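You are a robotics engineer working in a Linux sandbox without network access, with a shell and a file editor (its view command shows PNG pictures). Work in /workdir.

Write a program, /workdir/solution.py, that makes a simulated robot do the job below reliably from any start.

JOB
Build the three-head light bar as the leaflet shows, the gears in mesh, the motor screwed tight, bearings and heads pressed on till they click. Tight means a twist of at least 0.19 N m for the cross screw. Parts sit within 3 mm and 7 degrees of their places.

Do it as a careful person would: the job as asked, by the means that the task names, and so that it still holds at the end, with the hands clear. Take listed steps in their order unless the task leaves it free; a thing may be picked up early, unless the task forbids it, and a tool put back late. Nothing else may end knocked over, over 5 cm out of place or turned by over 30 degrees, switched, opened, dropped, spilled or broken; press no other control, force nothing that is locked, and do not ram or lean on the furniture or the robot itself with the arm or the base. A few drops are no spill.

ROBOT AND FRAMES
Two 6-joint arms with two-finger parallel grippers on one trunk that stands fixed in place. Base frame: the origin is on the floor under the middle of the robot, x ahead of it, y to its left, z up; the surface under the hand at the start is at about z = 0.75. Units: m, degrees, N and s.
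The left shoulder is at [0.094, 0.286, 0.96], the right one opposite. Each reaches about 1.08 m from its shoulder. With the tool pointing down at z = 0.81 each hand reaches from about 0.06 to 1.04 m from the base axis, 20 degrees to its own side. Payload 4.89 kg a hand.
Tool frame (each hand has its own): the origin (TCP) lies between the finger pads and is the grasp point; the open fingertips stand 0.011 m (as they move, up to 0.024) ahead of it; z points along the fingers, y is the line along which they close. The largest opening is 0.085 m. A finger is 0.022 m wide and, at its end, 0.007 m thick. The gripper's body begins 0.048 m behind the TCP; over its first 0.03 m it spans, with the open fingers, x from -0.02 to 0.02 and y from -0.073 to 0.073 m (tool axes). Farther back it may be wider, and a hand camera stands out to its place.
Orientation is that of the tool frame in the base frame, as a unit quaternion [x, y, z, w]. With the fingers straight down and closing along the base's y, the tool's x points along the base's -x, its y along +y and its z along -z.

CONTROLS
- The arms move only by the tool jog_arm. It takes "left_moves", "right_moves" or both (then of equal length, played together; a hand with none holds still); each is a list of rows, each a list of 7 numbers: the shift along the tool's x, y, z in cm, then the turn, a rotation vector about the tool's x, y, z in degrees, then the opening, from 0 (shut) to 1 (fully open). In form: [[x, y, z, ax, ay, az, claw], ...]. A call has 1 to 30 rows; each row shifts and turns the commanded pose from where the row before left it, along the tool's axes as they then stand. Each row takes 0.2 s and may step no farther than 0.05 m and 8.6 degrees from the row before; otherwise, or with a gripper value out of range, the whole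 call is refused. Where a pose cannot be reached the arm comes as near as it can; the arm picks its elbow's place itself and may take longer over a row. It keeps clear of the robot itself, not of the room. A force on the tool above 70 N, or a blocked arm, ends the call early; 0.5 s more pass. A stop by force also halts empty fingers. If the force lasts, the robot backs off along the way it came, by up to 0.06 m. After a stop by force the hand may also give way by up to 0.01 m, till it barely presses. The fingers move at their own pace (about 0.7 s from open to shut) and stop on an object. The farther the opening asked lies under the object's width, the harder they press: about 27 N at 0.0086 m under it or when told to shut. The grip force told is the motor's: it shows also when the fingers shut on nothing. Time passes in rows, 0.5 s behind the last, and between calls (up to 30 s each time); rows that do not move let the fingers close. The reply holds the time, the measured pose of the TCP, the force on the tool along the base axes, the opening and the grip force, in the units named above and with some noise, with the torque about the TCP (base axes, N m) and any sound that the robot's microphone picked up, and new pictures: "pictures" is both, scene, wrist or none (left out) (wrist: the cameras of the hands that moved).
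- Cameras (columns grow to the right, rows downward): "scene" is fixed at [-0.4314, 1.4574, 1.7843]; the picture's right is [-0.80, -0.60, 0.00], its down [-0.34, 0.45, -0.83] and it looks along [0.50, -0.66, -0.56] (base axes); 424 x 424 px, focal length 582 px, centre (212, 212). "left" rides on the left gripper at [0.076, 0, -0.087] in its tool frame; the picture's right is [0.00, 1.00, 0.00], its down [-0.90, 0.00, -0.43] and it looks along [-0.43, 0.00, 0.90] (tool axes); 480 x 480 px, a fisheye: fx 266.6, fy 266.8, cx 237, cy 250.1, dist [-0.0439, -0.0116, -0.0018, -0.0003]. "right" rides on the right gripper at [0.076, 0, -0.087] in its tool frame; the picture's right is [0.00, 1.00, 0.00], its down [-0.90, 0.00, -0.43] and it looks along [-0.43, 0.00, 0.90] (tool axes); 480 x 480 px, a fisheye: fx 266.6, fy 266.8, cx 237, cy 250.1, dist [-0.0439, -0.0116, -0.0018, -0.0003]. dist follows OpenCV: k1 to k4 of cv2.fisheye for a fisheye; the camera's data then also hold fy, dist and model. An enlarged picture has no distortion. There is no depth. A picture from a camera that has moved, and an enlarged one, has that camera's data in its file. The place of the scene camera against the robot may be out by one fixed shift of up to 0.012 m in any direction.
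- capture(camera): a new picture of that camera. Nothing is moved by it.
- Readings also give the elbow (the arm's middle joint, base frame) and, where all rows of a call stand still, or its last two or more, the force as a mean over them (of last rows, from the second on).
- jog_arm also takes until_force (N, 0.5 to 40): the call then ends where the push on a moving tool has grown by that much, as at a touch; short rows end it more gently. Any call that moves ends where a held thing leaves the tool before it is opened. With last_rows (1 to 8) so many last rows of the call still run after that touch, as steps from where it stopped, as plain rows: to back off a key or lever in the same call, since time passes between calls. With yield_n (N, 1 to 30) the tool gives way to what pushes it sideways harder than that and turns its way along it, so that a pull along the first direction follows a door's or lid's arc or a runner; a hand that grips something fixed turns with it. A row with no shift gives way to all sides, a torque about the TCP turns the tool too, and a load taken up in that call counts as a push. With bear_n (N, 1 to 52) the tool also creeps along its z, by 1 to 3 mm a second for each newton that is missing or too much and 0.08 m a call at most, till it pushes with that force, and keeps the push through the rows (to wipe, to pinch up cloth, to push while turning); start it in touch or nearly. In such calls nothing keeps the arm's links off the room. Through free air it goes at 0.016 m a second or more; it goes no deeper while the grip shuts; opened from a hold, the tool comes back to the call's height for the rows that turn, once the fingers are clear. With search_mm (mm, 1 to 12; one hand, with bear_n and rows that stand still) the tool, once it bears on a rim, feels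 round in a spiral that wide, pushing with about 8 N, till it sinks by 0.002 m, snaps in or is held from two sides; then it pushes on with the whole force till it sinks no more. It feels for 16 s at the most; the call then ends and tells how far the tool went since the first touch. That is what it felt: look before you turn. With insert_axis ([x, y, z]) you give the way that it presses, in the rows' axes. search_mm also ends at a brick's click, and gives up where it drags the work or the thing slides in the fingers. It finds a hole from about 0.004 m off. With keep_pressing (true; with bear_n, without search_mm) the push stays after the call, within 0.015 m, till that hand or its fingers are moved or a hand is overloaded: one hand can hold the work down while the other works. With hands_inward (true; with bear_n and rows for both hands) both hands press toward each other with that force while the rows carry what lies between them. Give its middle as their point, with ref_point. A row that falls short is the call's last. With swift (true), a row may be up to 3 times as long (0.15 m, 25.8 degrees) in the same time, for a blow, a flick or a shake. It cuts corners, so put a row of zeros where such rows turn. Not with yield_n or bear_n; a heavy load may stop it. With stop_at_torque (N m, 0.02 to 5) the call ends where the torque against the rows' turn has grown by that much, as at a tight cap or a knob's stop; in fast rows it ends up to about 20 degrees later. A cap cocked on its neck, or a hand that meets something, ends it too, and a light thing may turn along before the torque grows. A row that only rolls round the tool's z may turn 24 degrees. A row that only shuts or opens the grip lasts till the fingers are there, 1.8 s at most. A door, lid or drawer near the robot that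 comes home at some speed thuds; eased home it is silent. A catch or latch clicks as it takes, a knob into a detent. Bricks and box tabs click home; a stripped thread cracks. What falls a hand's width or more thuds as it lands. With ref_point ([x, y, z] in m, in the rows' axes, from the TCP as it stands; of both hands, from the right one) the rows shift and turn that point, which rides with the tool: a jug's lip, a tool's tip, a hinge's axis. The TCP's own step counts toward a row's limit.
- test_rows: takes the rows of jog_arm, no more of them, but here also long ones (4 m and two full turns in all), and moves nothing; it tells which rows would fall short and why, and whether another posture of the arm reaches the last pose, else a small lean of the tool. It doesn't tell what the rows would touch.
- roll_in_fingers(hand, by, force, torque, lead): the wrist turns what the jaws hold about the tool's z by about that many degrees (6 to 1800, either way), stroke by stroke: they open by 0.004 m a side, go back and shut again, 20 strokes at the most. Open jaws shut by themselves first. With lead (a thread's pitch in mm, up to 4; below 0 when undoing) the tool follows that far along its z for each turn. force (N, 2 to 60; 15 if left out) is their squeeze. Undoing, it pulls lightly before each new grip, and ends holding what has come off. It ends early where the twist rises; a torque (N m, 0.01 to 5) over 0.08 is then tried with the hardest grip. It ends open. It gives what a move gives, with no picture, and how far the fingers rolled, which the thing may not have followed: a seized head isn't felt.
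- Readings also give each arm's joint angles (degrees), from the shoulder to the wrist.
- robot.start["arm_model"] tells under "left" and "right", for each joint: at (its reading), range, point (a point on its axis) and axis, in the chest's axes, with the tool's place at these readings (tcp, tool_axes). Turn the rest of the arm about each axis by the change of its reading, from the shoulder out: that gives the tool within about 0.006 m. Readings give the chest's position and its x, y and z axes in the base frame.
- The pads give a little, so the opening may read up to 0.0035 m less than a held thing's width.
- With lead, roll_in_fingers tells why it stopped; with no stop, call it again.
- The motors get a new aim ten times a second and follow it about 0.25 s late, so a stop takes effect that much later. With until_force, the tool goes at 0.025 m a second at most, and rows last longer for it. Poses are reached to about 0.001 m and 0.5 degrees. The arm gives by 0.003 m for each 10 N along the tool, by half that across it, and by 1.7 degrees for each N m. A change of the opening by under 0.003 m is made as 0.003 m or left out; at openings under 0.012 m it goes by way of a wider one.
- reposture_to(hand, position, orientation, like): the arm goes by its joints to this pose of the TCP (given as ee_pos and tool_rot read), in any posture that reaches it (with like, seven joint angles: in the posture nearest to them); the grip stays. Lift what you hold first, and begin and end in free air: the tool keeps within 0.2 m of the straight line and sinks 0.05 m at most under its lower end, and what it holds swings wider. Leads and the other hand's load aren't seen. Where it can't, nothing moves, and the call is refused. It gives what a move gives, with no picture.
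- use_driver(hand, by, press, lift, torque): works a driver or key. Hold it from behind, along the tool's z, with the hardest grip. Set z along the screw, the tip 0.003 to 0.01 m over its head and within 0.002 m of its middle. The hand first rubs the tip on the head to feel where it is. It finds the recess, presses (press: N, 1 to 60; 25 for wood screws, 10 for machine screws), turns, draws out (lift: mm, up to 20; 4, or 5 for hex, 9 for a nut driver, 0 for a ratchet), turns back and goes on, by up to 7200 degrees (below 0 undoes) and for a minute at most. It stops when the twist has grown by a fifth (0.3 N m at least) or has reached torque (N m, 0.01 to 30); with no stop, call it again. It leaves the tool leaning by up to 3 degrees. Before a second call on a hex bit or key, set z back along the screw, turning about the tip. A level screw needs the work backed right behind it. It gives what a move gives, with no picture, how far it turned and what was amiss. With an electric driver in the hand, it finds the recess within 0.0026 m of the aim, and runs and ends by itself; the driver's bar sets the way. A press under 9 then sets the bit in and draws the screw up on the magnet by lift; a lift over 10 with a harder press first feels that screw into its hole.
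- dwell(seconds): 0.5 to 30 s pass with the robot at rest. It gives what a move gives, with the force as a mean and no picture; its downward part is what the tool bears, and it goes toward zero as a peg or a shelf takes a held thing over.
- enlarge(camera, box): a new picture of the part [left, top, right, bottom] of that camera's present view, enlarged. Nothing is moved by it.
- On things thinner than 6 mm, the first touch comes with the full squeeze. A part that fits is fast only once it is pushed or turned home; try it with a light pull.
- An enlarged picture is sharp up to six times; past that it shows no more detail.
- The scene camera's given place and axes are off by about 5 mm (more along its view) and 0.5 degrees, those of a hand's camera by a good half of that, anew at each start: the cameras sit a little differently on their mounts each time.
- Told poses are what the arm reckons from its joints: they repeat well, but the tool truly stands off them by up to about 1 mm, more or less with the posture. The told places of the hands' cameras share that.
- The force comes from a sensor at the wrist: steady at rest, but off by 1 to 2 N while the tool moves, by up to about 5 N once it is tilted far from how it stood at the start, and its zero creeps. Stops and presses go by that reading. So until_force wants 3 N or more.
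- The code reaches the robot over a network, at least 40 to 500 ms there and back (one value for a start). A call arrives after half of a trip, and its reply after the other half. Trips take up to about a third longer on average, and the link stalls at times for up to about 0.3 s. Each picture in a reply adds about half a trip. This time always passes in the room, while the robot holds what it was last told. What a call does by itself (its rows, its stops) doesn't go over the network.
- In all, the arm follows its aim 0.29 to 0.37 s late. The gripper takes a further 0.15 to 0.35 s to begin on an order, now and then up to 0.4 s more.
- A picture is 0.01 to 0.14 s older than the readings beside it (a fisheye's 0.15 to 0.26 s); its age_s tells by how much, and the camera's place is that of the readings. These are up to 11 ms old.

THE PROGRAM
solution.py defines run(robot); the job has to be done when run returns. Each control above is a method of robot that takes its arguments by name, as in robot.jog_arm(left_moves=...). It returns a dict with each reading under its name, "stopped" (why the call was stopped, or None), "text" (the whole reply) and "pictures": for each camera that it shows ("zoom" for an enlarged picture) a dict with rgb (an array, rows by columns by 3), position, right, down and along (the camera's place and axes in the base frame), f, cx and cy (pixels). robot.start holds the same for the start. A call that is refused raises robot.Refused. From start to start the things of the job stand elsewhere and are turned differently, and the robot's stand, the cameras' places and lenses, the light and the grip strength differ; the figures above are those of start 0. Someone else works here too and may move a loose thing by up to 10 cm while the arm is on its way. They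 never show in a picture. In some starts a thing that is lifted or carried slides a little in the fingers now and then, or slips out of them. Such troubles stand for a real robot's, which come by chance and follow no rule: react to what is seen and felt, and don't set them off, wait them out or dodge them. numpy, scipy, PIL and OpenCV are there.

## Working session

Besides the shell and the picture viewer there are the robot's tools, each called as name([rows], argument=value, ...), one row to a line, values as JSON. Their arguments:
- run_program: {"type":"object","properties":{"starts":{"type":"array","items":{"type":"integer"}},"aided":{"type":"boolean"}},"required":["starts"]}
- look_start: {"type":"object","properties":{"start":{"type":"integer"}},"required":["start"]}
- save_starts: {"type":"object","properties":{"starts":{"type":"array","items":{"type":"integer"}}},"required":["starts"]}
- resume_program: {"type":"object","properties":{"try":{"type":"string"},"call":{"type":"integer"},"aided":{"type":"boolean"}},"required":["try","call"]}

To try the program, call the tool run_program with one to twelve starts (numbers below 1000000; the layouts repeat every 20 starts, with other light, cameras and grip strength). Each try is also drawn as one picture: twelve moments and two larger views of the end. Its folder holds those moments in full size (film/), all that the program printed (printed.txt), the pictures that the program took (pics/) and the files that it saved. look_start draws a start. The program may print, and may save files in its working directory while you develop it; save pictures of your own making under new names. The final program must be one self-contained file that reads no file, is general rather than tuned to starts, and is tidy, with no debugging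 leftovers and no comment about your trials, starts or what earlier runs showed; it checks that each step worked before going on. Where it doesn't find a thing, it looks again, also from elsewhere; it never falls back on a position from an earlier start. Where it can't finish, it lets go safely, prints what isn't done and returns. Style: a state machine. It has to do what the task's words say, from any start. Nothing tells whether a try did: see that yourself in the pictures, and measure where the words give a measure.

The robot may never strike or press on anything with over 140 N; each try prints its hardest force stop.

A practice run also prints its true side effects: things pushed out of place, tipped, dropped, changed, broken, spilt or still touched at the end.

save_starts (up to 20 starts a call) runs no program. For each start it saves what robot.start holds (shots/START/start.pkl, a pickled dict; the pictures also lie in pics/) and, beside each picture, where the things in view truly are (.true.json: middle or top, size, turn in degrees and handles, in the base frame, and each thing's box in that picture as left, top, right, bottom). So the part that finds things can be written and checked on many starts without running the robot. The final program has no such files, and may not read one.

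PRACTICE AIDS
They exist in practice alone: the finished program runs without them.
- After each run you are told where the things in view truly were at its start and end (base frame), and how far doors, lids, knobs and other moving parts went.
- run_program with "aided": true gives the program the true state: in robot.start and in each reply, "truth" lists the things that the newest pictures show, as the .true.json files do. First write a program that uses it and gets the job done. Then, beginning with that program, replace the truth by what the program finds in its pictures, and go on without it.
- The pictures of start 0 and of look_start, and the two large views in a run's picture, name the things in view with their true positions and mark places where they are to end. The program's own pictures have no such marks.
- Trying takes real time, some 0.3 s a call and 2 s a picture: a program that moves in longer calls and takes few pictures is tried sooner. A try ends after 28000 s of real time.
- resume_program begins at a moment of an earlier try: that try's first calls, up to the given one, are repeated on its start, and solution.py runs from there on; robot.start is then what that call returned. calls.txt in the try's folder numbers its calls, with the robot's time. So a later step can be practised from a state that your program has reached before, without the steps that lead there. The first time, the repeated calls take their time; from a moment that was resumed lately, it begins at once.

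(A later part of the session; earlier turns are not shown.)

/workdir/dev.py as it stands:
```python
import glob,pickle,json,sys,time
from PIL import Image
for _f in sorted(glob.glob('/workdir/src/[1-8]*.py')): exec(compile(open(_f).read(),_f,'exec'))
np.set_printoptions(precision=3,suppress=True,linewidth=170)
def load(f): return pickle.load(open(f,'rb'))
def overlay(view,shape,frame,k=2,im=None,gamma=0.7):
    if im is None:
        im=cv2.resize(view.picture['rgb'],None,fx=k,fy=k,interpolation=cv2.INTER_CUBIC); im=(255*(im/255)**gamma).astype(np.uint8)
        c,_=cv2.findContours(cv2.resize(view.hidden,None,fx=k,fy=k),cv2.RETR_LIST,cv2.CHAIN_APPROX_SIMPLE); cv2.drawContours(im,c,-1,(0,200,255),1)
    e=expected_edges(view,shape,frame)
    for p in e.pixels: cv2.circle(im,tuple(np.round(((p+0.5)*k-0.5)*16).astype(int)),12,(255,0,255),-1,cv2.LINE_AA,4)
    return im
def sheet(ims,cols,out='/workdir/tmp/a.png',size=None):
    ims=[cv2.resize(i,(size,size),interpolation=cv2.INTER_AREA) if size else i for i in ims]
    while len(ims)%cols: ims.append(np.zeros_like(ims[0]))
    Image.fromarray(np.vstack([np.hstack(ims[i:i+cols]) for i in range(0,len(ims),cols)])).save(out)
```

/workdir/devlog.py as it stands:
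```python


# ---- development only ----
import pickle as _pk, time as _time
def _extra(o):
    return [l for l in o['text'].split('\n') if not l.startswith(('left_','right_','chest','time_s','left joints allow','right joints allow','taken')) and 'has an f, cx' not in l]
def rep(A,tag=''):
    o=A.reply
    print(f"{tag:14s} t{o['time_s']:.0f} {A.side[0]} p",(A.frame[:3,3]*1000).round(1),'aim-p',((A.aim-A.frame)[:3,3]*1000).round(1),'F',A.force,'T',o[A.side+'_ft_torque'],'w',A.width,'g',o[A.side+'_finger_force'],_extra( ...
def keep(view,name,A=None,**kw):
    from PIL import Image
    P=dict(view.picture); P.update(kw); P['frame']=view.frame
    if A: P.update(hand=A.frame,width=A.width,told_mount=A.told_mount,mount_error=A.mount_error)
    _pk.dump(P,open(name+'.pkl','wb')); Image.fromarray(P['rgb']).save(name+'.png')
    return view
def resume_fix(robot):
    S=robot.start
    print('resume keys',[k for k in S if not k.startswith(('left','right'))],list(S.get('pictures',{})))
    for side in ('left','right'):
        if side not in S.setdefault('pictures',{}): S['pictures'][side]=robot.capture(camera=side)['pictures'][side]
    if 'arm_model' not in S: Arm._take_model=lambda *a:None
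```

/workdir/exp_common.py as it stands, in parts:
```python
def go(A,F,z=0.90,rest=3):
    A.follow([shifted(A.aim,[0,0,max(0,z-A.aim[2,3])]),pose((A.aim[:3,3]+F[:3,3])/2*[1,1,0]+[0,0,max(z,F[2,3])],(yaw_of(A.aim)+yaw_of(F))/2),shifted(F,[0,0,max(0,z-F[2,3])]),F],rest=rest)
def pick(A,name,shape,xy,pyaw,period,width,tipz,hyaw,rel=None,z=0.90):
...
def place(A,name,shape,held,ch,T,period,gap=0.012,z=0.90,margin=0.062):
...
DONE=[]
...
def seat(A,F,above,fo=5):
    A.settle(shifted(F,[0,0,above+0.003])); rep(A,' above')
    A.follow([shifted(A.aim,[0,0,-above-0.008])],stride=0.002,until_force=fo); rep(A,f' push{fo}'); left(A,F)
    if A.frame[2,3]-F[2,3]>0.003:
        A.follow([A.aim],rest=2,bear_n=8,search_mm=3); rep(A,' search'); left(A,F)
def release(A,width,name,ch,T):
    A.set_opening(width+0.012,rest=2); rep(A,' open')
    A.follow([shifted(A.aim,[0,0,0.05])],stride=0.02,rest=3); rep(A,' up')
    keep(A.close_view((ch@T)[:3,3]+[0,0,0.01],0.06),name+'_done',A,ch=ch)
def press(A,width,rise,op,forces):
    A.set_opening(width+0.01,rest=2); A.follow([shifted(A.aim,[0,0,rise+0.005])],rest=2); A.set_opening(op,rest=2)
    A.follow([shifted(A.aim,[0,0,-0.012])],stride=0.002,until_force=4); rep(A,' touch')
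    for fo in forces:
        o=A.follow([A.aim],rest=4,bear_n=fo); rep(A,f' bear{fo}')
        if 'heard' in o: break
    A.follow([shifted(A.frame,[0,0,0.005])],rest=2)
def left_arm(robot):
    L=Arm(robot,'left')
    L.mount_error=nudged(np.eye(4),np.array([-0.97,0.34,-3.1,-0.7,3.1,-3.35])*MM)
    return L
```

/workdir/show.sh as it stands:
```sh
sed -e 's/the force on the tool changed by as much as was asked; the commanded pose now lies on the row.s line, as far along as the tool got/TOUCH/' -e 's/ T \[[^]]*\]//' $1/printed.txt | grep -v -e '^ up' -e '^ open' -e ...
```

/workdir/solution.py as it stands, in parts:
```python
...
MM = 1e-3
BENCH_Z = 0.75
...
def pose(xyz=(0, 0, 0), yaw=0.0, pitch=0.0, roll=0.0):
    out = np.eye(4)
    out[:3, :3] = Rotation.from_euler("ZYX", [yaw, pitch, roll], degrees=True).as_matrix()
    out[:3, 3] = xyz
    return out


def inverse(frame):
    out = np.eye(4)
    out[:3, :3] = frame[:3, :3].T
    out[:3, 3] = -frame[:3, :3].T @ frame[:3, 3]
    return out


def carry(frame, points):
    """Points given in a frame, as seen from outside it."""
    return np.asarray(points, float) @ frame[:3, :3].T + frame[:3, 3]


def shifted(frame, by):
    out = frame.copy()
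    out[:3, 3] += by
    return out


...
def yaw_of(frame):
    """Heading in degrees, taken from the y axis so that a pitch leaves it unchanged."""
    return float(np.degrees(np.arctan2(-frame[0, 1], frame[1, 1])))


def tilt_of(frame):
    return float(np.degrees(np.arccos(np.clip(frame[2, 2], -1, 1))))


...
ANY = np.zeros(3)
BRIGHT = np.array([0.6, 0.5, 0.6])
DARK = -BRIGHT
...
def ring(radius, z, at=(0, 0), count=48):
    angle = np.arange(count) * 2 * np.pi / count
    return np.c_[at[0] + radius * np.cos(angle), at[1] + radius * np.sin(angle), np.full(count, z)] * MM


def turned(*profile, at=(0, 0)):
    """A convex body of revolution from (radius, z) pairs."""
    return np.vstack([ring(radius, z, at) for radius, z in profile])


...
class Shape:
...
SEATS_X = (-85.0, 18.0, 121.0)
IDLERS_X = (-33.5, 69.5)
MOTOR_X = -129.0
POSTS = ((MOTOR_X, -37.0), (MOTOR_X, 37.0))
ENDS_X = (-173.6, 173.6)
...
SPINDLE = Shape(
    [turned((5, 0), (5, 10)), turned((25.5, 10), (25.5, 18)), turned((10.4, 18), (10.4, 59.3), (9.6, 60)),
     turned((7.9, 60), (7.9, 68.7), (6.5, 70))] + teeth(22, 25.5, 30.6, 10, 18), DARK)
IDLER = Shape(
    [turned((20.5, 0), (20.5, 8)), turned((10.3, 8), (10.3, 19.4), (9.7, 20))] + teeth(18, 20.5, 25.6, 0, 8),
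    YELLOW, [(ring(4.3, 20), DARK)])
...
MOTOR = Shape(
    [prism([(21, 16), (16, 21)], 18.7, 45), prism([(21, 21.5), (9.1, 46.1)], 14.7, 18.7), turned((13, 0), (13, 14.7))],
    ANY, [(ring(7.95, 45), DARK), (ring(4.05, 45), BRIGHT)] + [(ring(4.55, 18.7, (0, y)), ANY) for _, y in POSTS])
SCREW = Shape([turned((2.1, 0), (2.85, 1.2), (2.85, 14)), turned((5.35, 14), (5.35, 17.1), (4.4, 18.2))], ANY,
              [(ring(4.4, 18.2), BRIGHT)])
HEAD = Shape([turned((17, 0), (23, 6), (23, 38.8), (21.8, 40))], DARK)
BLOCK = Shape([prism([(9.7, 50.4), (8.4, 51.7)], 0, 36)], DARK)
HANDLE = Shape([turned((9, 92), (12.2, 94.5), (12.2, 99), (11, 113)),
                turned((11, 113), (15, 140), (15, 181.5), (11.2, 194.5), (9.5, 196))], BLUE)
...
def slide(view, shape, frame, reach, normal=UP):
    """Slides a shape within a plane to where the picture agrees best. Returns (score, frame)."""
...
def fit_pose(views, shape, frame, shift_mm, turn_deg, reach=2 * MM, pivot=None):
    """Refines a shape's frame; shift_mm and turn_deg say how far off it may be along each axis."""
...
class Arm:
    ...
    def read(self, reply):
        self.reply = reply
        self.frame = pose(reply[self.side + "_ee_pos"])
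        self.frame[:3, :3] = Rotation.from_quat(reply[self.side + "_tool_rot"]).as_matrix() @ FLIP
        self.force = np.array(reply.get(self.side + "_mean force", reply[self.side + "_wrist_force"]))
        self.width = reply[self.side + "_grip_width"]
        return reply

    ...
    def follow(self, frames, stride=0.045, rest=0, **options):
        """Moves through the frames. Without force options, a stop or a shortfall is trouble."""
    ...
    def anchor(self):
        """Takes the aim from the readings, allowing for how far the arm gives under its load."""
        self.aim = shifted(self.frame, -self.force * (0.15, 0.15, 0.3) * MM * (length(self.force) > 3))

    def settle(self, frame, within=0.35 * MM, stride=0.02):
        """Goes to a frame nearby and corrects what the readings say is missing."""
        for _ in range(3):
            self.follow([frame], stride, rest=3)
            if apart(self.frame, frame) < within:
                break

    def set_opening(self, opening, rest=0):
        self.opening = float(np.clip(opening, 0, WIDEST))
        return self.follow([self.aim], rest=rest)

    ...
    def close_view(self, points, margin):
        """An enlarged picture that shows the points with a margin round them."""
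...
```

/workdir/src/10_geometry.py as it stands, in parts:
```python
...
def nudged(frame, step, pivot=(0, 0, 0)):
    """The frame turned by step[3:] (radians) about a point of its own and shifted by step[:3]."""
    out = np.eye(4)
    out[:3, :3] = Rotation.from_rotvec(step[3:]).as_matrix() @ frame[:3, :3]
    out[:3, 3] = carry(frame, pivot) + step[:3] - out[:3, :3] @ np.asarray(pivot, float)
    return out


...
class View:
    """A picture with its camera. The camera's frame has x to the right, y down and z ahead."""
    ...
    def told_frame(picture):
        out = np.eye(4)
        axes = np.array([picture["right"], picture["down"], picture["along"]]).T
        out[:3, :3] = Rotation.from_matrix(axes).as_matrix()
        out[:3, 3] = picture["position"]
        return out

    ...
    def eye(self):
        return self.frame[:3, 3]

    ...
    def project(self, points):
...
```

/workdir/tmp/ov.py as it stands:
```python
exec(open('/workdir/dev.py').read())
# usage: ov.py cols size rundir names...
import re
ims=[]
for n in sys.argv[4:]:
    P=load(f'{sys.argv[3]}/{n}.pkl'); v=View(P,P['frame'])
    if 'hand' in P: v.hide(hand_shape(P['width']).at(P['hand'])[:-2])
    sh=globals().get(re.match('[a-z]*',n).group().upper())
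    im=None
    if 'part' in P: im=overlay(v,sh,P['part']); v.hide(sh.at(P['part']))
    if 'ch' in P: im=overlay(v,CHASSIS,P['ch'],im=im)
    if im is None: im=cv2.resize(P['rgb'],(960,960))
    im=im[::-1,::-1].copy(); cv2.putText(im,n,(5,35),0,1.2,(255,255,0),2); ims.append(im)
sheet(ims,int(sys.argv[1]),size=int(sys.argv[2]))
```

View /workdir/tmp/a.png

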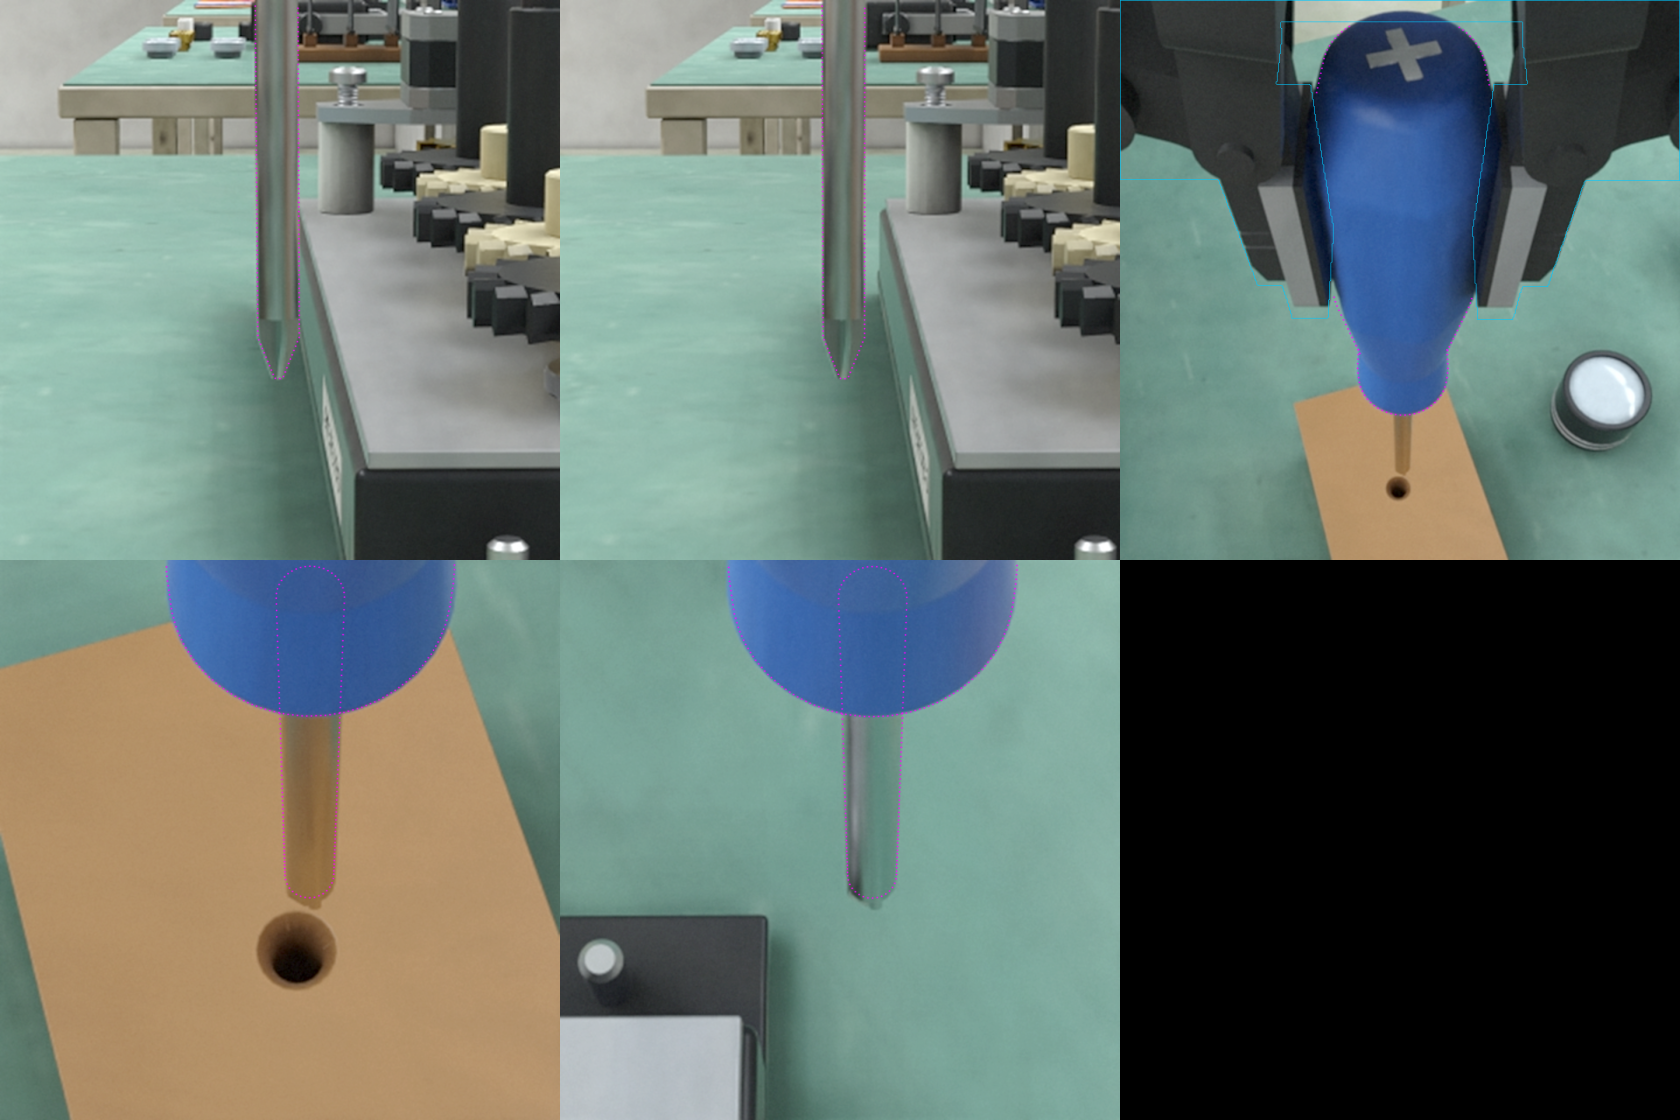

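```bash
cd /workdir
cat > exp1.py <<'E'
def tip_fit(L,held,name):
    v=L.close_view(carry(L.frame@held,[[0,0,0.0],[0,0,0.19]]),0.02)
    f=fit_pose([v],HANDLE,L.frame@held,(2,2,2),(2,2,.01),reach=3*MM); keep(v,name,L,part=f.frame)
    h=inverse(L.frame)@f.frame; print(name,round(f.match,2),(h[:3,3]*1000).round(1),(carry(h,[0,0,.168])*1000).round(1))
    return h
def run(robot):
    resume_fix(robot)
    L=left_arm(robot)
    ch=pose([0.5630,0.2560,BENCH_Z],-89.25)
    L.opening=0
    held=pose([0,0,-.1676])
    for k,yaw in ((0,0),(1,90)):
        S=ch@pose([POSTS[k][0]*MM,POSTS[k][1]*MM,0.0564])
        go(L,pose(carry(S,[0,0,.0182+.025+.163]),yaw),1.07,rest=4)
        held=tip_fit(L,held,f'handle_at{k}')
        v=L.close_view(carry(S,SCREW.middle),0.02); S=slide(v,SCREW,S,0.004)[1]
        f=fit_pose([v],SCREW,S,(2,2,.3),(.01,.01,.01)); keep(v,f'screw_at{k}',L,part=f.frame); print('screw',f.match,f.frame[:3,3]); S=f.frame
        F=pose(carry(S,[0,0,.0182+.005]),yaw)@pose(-carry(held,[0,0,.005]))
        L.settle(F); rep(L,'aimed')
        for it in range(5):
            o=L.read(robot.use_driver(hand='left',by=3600,press=10,lift=4,torque=(0.3,0.45)[k])); rep(L,'drive'); print({q:o[q] for q in o if not q.startswith(('left','right','chest','text','truth','pict'))},'tilt',tilt_of(L.frame),'yaw',yaw_of(L.frame)); L.anchor()
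            keep(L.close_view(carry(S,SCREW.middle),0.02),f'drive{k}_{it}',L)
            if o['stopped']: break
        L.follow([shifted(L.aim,[0,0,0.03])],stride=0.01,rest=3); rep(L,'out')
        held=tip_fit(L,held,f'handle_after{k}')
        L.follow([pose(L.aim[:3,3],yaw)],rest=3)
        keep(L.close_view(carry(S,SCREW.middle),0.02),f'drive{k}_done',L)
    H=np.array([.6695,-.0184,.82])
    go(L,pose(H+[0,0,.163+.025],-110),1.07,rest=4)
    held=tip_fit(L,held,'handle_back')
    HOLE=Shape([turned((5,0),(5,70))],None,[(ring(5,70),DARK)])
    v=L.close_view(H,0.065); P=slide(v,HOLE,pose([*H[:2],.75]),0.008)[1]; f=fit_pose([v],HOLE,P,(2,2,.3),(.01,.01,.01)); print('hole',f.match,f.frame[:3,3]); keep(v,'stand',L)
    F=pose(carry(f.frame,[0,0,.005]),-110)@pose(-carry(held,[0,0,.005]))
    seat(L,F,0.066)
    L.set_opening(0.05,rest=2); rep(L,'let go'); L.follow([shifted(L.aim,[0,0,0.09])],stride=0.02,rest=2)
    for k,(xy,hy) in enumerate((([.422,-.107],0),([.549,-.04],-10),([.619,-.252],-30))):
        n=f'head{k}'; T=pose([SEATS_X[k]*MM,0,0.095],90)
        held=pick(L,n,HEAD,xy,0,0,0.046,0.014,hy,z=1.03)
        DONE[:]=[(MOTOR,pose([MOTOR_X*MM,0,0.045]))]+[(SPINDLE,pose([x*MM,0,0.035])) for x in SEATS_X]+[(IDLER,pose([x*MM,0,0.045])) for x in IDLERS_X]
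        F,ch=place(L,n,HEAD,held,ch,T,0,gap=0.03,z=1.03,margin=0.075)
        seat(L,F,0.010); press(L,0.046,0.028,0.03,(10,14,18,22,26,30,34)); release(L,0.046,n,ch,T)
    for k,(xy,py,hy) in enumerate((([.718,.29],-57,33),([.737,.161],-7,83))):
        n=f'block{k}'; T=pose([ENDS_X[k]*MM,0,0.007],0)
        held=pick(L,n,BLOCK,xy,py,180,0.0194,0.020,hy,rel=-90,z=1.03)
        F,ch=place(L,n,BLOCK,held,ch,T,1,gap=0.035,z=1.03,margin=0.075)
        seat(L,F,0.027); press(L,0.0194,0.016,0.012,(10,16,22)); release(L,0.0194,n,ch,T)
E
cat src/[1-5]*.py devlog.py exp_common.py exp1.py > solution.py; python3 -c "import solution"
```

```text
(no output)
```

resume_program(try="012_start0", call=275, aided=true)

```text
start 0: the program crashed; ended at 895 s after 98 calls; force stops 0; side effects: lb head0 on the floor; lb spindle2 is still touched; picture: runs/013_start0/film.png
truly, at the start (base frame, m): short bar chassis middle [0.563, 0.255, 0.783], turned -89.0 degrees; geared spindle middle [0.81, 0.548, 0.785], turned 124.0 degrees; geared spindle middle [0.439, 0.401, 0.785], turned 64.0 degrees; geared spindle middle [0.42, 0.533, 0.785], turned -135.0 degrees; idler gear middle [0.707, 0.381, 0.76], turned -46.0 degrees; motor sleeve middle [0.444, 0.2, 0.763], turned 49.0 degrees; end block middle [0.718, 0.29, 0.768], turned -57.0 degrees; idler gear middle [0.747, 0.138, 0.76], turned -29.0 degrees; motor sleeve middle [0.758, 0.065, 0.763], turned -44.0 degrees; end block middle [0.67, 0.175, 0.768], turned 2.0 degrees; drive motor middle [0.465, 0.729, 0.772], turned -157.0 degrees; ball bearing middle [0.498, 0.58, 0.756], turned -11.0 degrees; beam head middle [0.422, -0.107, 0.77], turned 120.0 degrees; ball bearing middle [0.735, 0.533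, 0.756], turned -36.0 degrees; beam head middle [0.549, -0.04, 0.77], turned -2.0 degrees; ball bearing middle [0.642, 0.726, 0.756], turned -75.0 degrees
truly, at the end (base frame, m): short bar chassis middle [0.563, 0.255, 0.783], turned -89.0 degrees; geared spindle middle [0.565, 0.134, 0.82], turned 124.0 degrees; geared spindle middle [0.562, 0.341, 0.82], turned 57.0 degrees; geared spindle middle [0.563, 0.237, 0.82], turned -139.0 degrees; idler gear middle [0.563, 0.289, 0.805], turned -130.0 degrees; motor sleeve middle [0.525, 0.385, 0.796], turned 46.0 degrees; end block middle [0.718, 0.29, 0.768], turned -57.0 degrees; idler gear middle [0.564, 0.186, 0.805], turned -107.0 degrees; end block middle [0.737, 0.161, 0.768], turned -7.0 degrees; drive motor middle [0.561, 0.384, 0.819], turned 89.0 degrees; beam head middle [1.071, -0.32, 0.023], turned -14.0 degrees; beam head middle [0.457, 0.296, 0.77], turned -40.0 degrees; beam head middle [0.619, -0.252, 0.77], turned -27.0 degrees; cross screw middle [0.599, 0.385, 0.812], turned -134.0 degrees; cross screw middle [0.525, 0.384, 0.809], turned -42.0 degrees; screw holder middle [0.42, 0.07, 0.758], turned -90.0 degrees
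.87 -0.18 -0.77] T [0.02, 0.11, 0.02] w 0.0456 g 26.6 
 free 0.57 [  5.36   0.99 -42.38] [-1.18 -3.41]
 held 0.57 [  0.12   0.   -35.3 ] [  5.36   0.99 -42.38] axis [-1.18 -3.41] yaw 9.8 9.8
 site 0.99 [ 0.19  0.    0.29  0.03 -0.3  -0.93]
 above         t871 l p [559.7 239.6 901.5] aim-p [0. 0. 0.] F [ 0.49 -0.12 -0.85] T [0.02, 0.1, 0.0] w 0.0456 g 26.4 
 push5         t874 l p [559.6 240.4 890.6] aim-p [0. 0. 0.] F [ 0.4 -0.7  0.9] T [0.08, 0.09, 0.01] w 0.0456 g 27.0 ["stopped in row 9 (left hand): the force on the tool changed by as much as was asked; the commanded pose now lies on the row's line, as far along as the tool got"]
   left [0.19 0.31 2.62]
 touch         t881 l p [559.6 240.4 911.8] aim-p [0. 0. 0.] F [ 0.2 -0.6  0.3] T [0.1, 0.04, 0.01] w 0.0304 g 0.0 
 bear10        t883 l p [559.1 239.5 893.9] aim-p [0. 0. 0.] F [ 0.64 -0.28  0.26] T [0.03, 0.08, 0.01] w 0.0304 g 0.1 
 bear14        t884 l p [558.4 237.4 869. ] aim-p [0. 0. 0.] F [ 0.8  -0.27  0.22] T [0.09, 0.08, 0.0] w 0.0304 g 0.1 
 bear18        t886 l p [557.7 235.5 838.9] aim-p [0. 0. 0.] F [ 0.77 -0.3   0.14] T [0.03, 0.09, 0.01] w 0.0304 g 0.0 
 bear22        t889 l p [558.1 235.3 826.9] aim-p [ 0.4 -0.3 -4.5] F [-2.97  1.95 15.16] T [0.41, 0.12, 0.05] w 0.0308 g 3.1 
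 bear26        t890 l p [558.1 235.6 826.7] aim-p [ 0.8 -0.4 -7.5] F [-5.26  2.85 25.02] T [0.52, 0.1, 0.05] w 0.0316 g 4.2 
 bear30        t892 l p [558.1 235.7 826.5] aim-p [ 1.1 -0.6 -8.8] F [-7.11  4.   29.22] T [0.6, 0.15, 0.08] w 0.032 g 5.3 
 bear34        t894 l p [558.2 236.8 826. ] aim-p [ 1.2 -0.9 -9.8] F [-7.96  5.78 32.56] T [0.72, 0.11, 0.08] w 0.0328 g 6.9 
Traceback (most recent call last):
  File "solution.py", line 670, in run
    seat(L,F,0.010); press(L,0.046,0.028,0.03,(10,14,18,22,26,30,34)); release(L,0.046,n,ch,T)
                     ~~~~~^^^^^^^^^^^^^^^^^^^^^^^^^^^^^^^^^^^^^^^^^^^
  File "solution.py", line 625, in press
    A.follow([shifted(A.frame,[0,0,0.005])],rest=2)
    ~~~~~~~~^^^^^^^^^^^^^^^^^^^^^^^^^^^^^^^^^^^^^^^
  File "solution.py", line 493, in follow
    raise Trouble(f"the {self.side} arm stopped: {reply['stopped']}")
<run_path>.Trouble: the left arm stopped: stopped in row 3 (left hand): the held thing left the tool; the commanded pose is now the measured one
```

```bash
cd /workdir; sed -e 's/the force on the tool changed by as much as was asked; the commanded pose now lies on the row.s line, as far along as the tool got/TOUCH/' runs/013_start0/printed.txt | tr -s ' ' | head -52 | cut -c1-620; ls runs/013_start0/*.pkl | xargs -n1 basename | tr '\n' ' '
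```

```text
resume keys ['stopped', 'text', 'time_s', 'chest position', 'chest axes', 'truth', 'pictures', 'arm_model'] []
handle_at0 0.57 [ -1.8 2.1 -169. ] [-1.3 -1.1 -1. ]
screw 0.7 [0.52476712 0.38468512 0.80640102]
aimed t491 l p [526.9 383. 994. ] aim-p [0. 0. 0.] F [-1.11 0.99 0.89] T [0.18, 0.38, 0.0] w 0.0304 g 26.9 
drive t556 l p [522.8 386. 993.8] aim-p [ 4.1 -3. 0.2] F [ 0.8 -0.3 -0.8] T [0.04, 0.12, 0.0] w 0.03 g 27.2 ['turned: 878.0']
{'stopped': None, 'time_s': 556.5, 'turned': 878.0} tilt 0.6971236411261029 yaw -117.3234907480594
drive t611 l p [522.1 384.3 991.4] aim-p [0.7 1.7 2.4] F [ 0.7 -0.2 -0.8] T [0.03, 0.1, -0.01] w 0.0296 g 27.3 ['turned: 911.0']
{'stopped': None, 'time_s': 610.9, 'turned': 911.0} tilt 1.055965380428247 yaw -97.28949370425042
drive t641 l p [523.5 384.6 984.7] aim-p [-1.4 -0.3 6.7] F [ 0. -0.4 3.2] T [-0.08, 0.23, -0.01] w 0.0296 g 26.6 ['turned: 413.0', 'stopped: the twist has grown']
{'stopped': 'the twist has grown', 'time_s': 640.6, 'turned': 413.0} tilt 1.375026522266224 yaw 27.179352226816622
out t643 l p [ 523.6 384.5 1014.8] aim-p [0. 0. 0.] F [ 0.38 -0.05 -1.1 ] T [0.0, 0.08, -0.02] w 0.0296 g 26.4 
handle_after0 0.5 [ -2.8 1.8 -169.6] [-2.1 -0.4 -1.6]
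handle_at1 0.8 [ 0.8 0.8 -171.5] [-3.1 0.1 -3.5]
screw 0.7623762376237624 [0.59825478 0.38610957 0.80640573]
aimed t656 l p [597.3 385.9 996.3] aim-p [0. 0. 0.] F [ 0.73 -0.05 -0.56] T [0.02, 0.08, 0.01] w 0.0296 g 26.6 
drive t716 l p [596.3 385.4 993.2] aim-p [1. 0.5 3.1] F [ 0.4 -0.2 -1.2] T [0.04, 0.06, -0.01] w 0.0292 g 26.9 ['turned: 727.0']
{'stopped': None, 'time_s': 716.2, 'turned': 727.0} tilt 1.7026975525104784 yaw -113.15609027606939
drive t746 l p [596.2 385.8 987.4] aim-p [ 0.1 -0.4 5.8] F [ 0.8 -0.5 0.4] T [0.01, 0.14, 0.01] w 0.0288 g 26.8 ['turned: 390.0', 'stopped: the twist has grown']
{'stopped': 'the twist has grown', 'time_s': 745.5, 'turned': 390.0} tilt 3.000563759053404 yaw 37.578905521936285
out t748 l p [ 596.1 385.9 1017.2] aim-p [0. 0. 0.] F [ 0.49 -0.21 -1.18] T [0.01, 0.1, -0.01] w 0.0288 g 27.2 
handle_after1 0.94 [ -3.7 0.8 -172. ] [-2.3 -0.1 -4. ]
handle_back 0.98 [ -3.6 0.7 -172.5] [-1.5 0.2 -4.5]
hole 0.5 [ 0.67023351 -0.0193946 0.75000114]
 above t765 l p [668.6 -22.1 991.7] aim-p [0. 0. 0.] F [ 0.53 -0.16 -0.89] T [0.02, 0.08, 0.03] w 0.0288 g 26.4 
 push5 t772 l p [667.9 -22.4 935.1] aim-p [0. 0. 0.] F [ 1.4 -1.6 0.4] T [-0.14, -0.09, 0.0] w 0.0288 g 27.0 
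 left [-0.43 0.12 12.63]
 search t790 l p [668.1 -20.8 924.9] aim-p [-0.1 -0.1 -2.1] F [0.69 0.74 6.95] T [-0.32, 0.21, 0.04] w 0.0272 g 27.1 ['the left tool went since the first touch: [0.0, 0.0018, -0.0002]']
 left [-0.23 1.72 2.43]
let go t792 l p [668. -20.5 925. ] aim-p [0. 0. 0.] F [ 0.46 -0.41 0.37] T [0.04, 0.05, 0.01] w 0.0504 g 0.1 
head0 look 0.67 [ 423.2 -106.7 750.1] 0.0
 down t807 l p [ 422.5 -106.9 785.6] aim-p [0. 0. 0.] F [0.68 0.13 0.2 ] T [-0.06, 0.12, 0.01] w 0.0584 g 0.0 
 grip t809 l p [ 422.6 -107. 785.8] aim-p [0. 0. 0.] F [0.49 0.07 0.41] T [0.03, 0.04, 0.01] w 0.0456 g 26.7 
 hover t816 l p [562.8 341.2 909.5] aim-p [0. 0. 0.] F [ 0.9 -0.04 -0.93] T [0.02, 0.08, 0.02] w 0.0456 g 26.9 
 free 0.54 [ 7.62 0.93 -43.4 ] [-0.99 -2.4 ]
 held 0.54 [ 0.51 0. -35.72] [ 7.62 0.93 -43.4 ] axis [-0.99 -2.4 ] yaw -0.1 -0.1
 site 0.99 [ 0.28 0.61 0.22 -0.03 -0.17 2.07]
 above t821 l p [555.8 342.4 901.2] aim-p [0. 0. 0.] F [ 0.36 -0.34 -0.61] T [0.05, 0.05, 0.01] w 0.0456 g 26.6 
 push5 t824 l p [556.3 342. 891.2] aim-p [0. 0. 0.] F [ 0.4 -0.2 0.8] T [0.06, 0.06, 0.0] w 0.0456 g 26.9 ["stopped in row 9 (left hand): TOUCH"]
 left [ 1. -0.43 2.46]
 touch t831 l p [554.9 342.3 912. ] aim-p [0. 0. 0.] F [ 0.5 -0.3 0.3] T [0.06, 0.07, 0.02] w 0.0296 g 0.1 
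 bear10 t833 l p [554.3 341.6 895.3] aim-p [0. 0. 0.] F [ 0.74 -0.19 0.33] T [0.05, 0.08, 0.01] w 0.0296 g 0.0 
 bear14 t834 l p [554.6 341.3 870.5] aim-p [0. 0. 0.] F [ 0.87 -0.26 0.25] T [0.03, 0.08, 0.0] w 0.0296 g 0.1 
 bear18 t836 l p [554.2 339.1 858.7] aim-p [ 0.3 0.2 -3.4] F [-2.15 -1.54 11.24] T [0.39, 0.08, 0.1] w 0.0296 g 0.2 
 bear22 t838 l p [554.2 339. 858.2] aim-p [ 0.6 0.4 -6.3] F [-4.04 -2.54 21.15] T [0.53, 0.07, 0.12] w 0.0296 g 0.4 
 bear26 t840 l p [554.2 338.6 857.9] aim-p [ 0.7 0.4 -7.5] F [-4.51 -2.56 25.13] T [0.6, 0.05, 0.14] w 0.03 g 1.3 
 bear30 t842 l p [554.2 340.2 857.3] aim-p [ 0.7 0.2 -8.7] F [-4.64 -1.26 28.9 ] T [0.69, 0.03, 0.13] w 0.0312 g 1.8 
 bear34 t843 l p [554.3 339.4 857.3] aim-p [ 0.9 -0.1 -9.9] F [-6.22 0.67 33.08] T [0.83, 0.03, 0.2] w 0.0312 g 3.5 
 open t847 l p [553.2 339.5 859.1] aim-p [-0.1 0.4 -0.4] F [ 0.59 -2.72 1.2 ] T [0.07, 0.1, 0.0] w 0.0596 g 0.1 
 up t849 l p [553.1 340.4 908.1] aim-p [0. 0. 0.] F [ 0.46 0. -0.14] T [-0.02, 0.09, -0.02] w 0.0584 g 0.1 
head1 look 0.37 [551.3 -40.3 750. ] -0.0
 down t858 l p [551.4 -40.1 785.1] aim-p [0. 0. 0.] F [ 0.6 -0.2 0.01] T [0.02, 0.11, 0.02] w 0.0584 g 0.1 
 grip t860 l p [551.4 -40.1 785.3] aim-p [0. 0. 0.] F [ 0.45 -0.05 0.19] T [0.01, 0.07, 0.01] w 0.0456 g 26.8 
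drive0_0.pkl drive0_1.pkl drive0_2.pkl drive0_done.pkl drive1_0.pkl drive1_1.pkl drive1_done.pkl handle_after0.pkl handle_after1.pkl handle_at0.pkl handle_at1.pkl handle_back.pkl head0_done.pkl head0_held.pkl head0_look.pkl head0_site.pkl head1_held.pkl head1_look.pkl head1_site.pkl screw_at0.pkl screw_at1.pkl stand.pkl 
```

```bash
cd /workdir && python3 tmp/ov.py 4 420 runs/013_start0 handle_at0 screw_at0 drive0_done drive1_0 drive1_done handle_after0 stand head0_look head0_held head0_site head1_look head1_held
```

```text
(no output)
```

View /workdir/tmp/a.png

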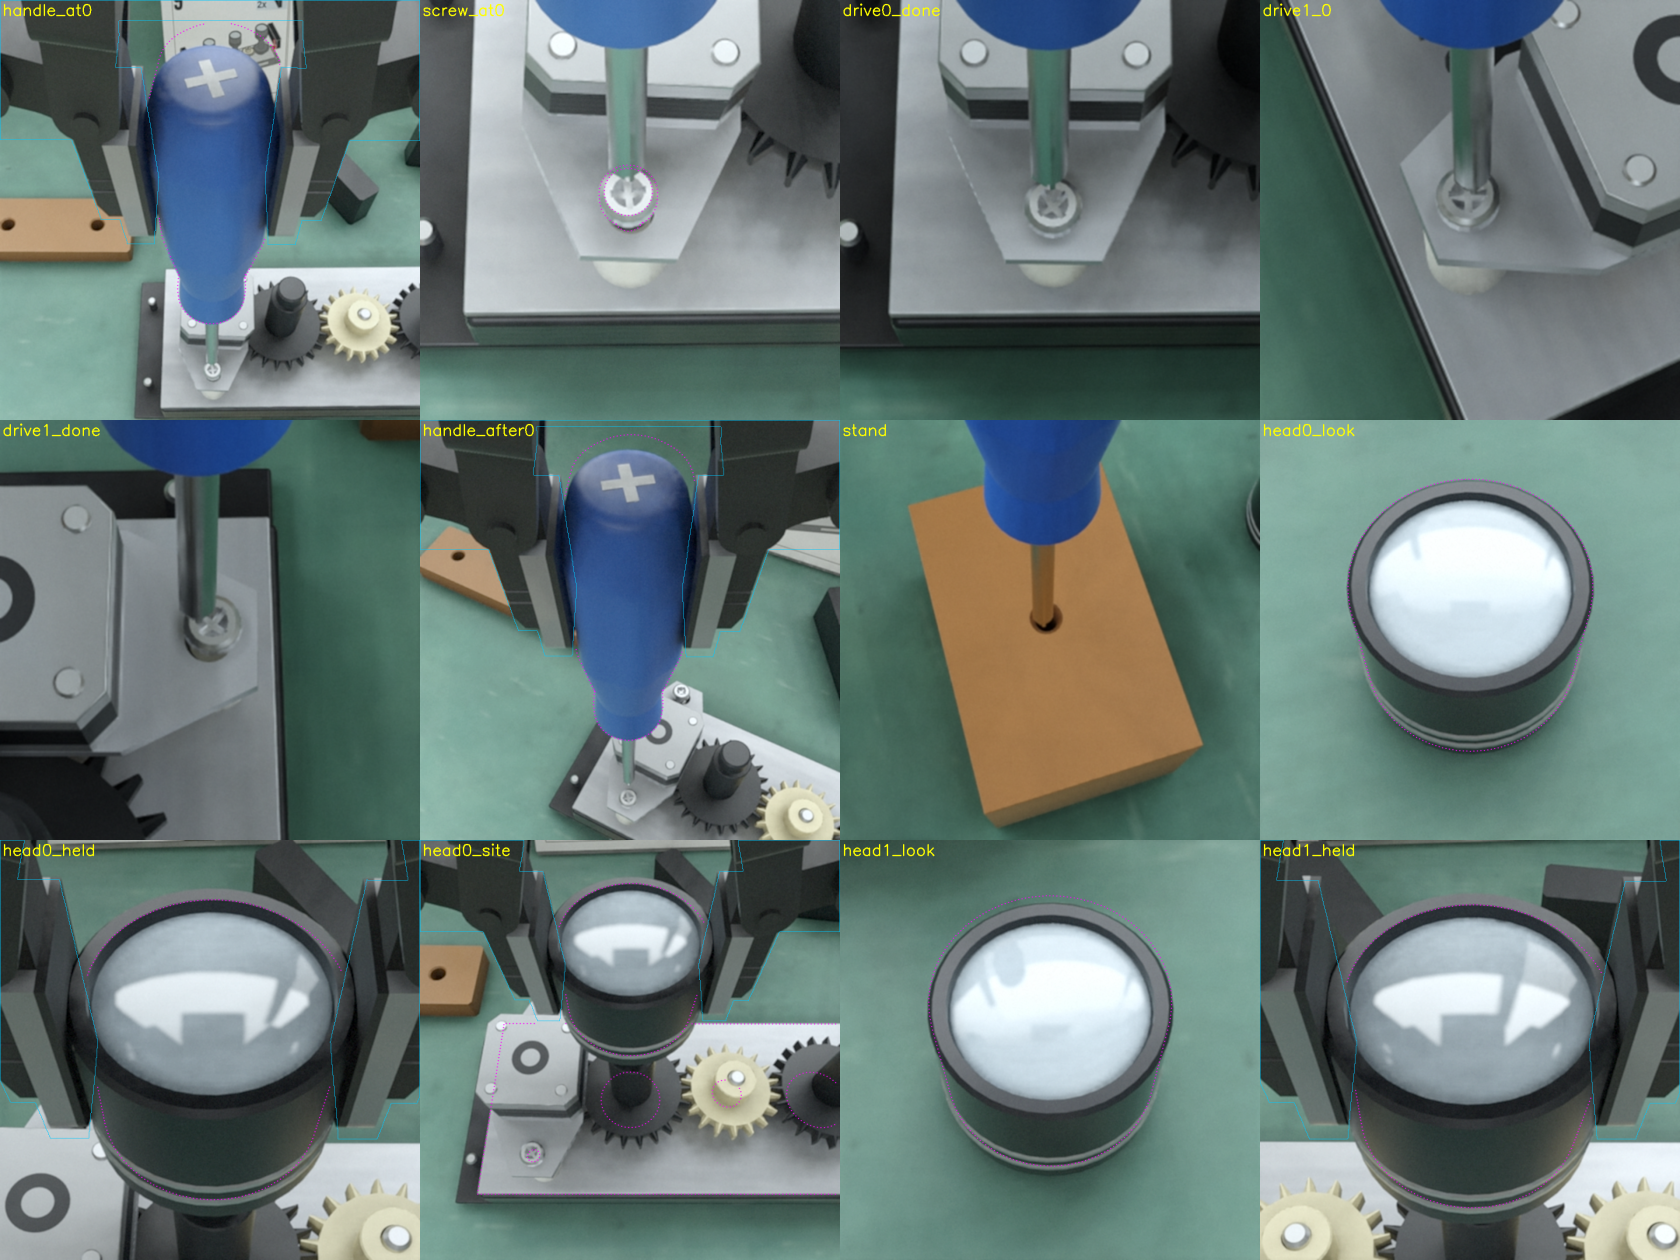

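```bash
cd /workdir
cat > tmp/t7.py <<'E'
exec(open('/workdir/dev.py').read())
me=nudged(np.eye(4),np.array([0.13,0.9,-1.3,8.6,-2.6,-1.7])*MM)
ims=[]
def grid(v,F):
    im=cv2.resize(v.picture['rgb'],None,fx=2,fy=2,interpolation=cv2.INTER_CUBIC); im=(255*(im/255)**0.6).astype(np.uint8)
    d=v.eye-F[:3,3]; a=np.arctan2(d[1],d[0])
    for z in range(0,41,2):
        p=v.project(carry(F,[0.023*np.cos(a),0.023*np.sin(a),z*MM])); p=((p+.5)*2-.5).round().astype(int); cv2.line(im,(p[0]-(12 if z%10==0 else 5),p[1]),(p[0]+5,p[1]),(255,255,0),1)
    return overlay(v,HEAD,F,im=im)[::-1,::-1]
Ps=[load(f'runs/007_start0/head{k}.pkl') for k in range(9)]
vs=[View(P,View.told_frame(P)@me) for P in Ps]
f=fit_pose(vs,HEAD,pose([.6204,-.2527,.75]),(2,2,2),(.01,.01,.01)); print(f.match,f.frame[:3,3])
for k in (0,7,8): ims.append(grid(vs[k],f.frame))
P=load('runs/013_start0/head0_held.pkl'); ims.append(grid(View(P,P['frame']),P['prior']))
sheet(ims,2,size=760)
E
python3 tmp/t7.py
```

```text
0.7103013945119209 [ 0.62  -0.253  0.751]
```

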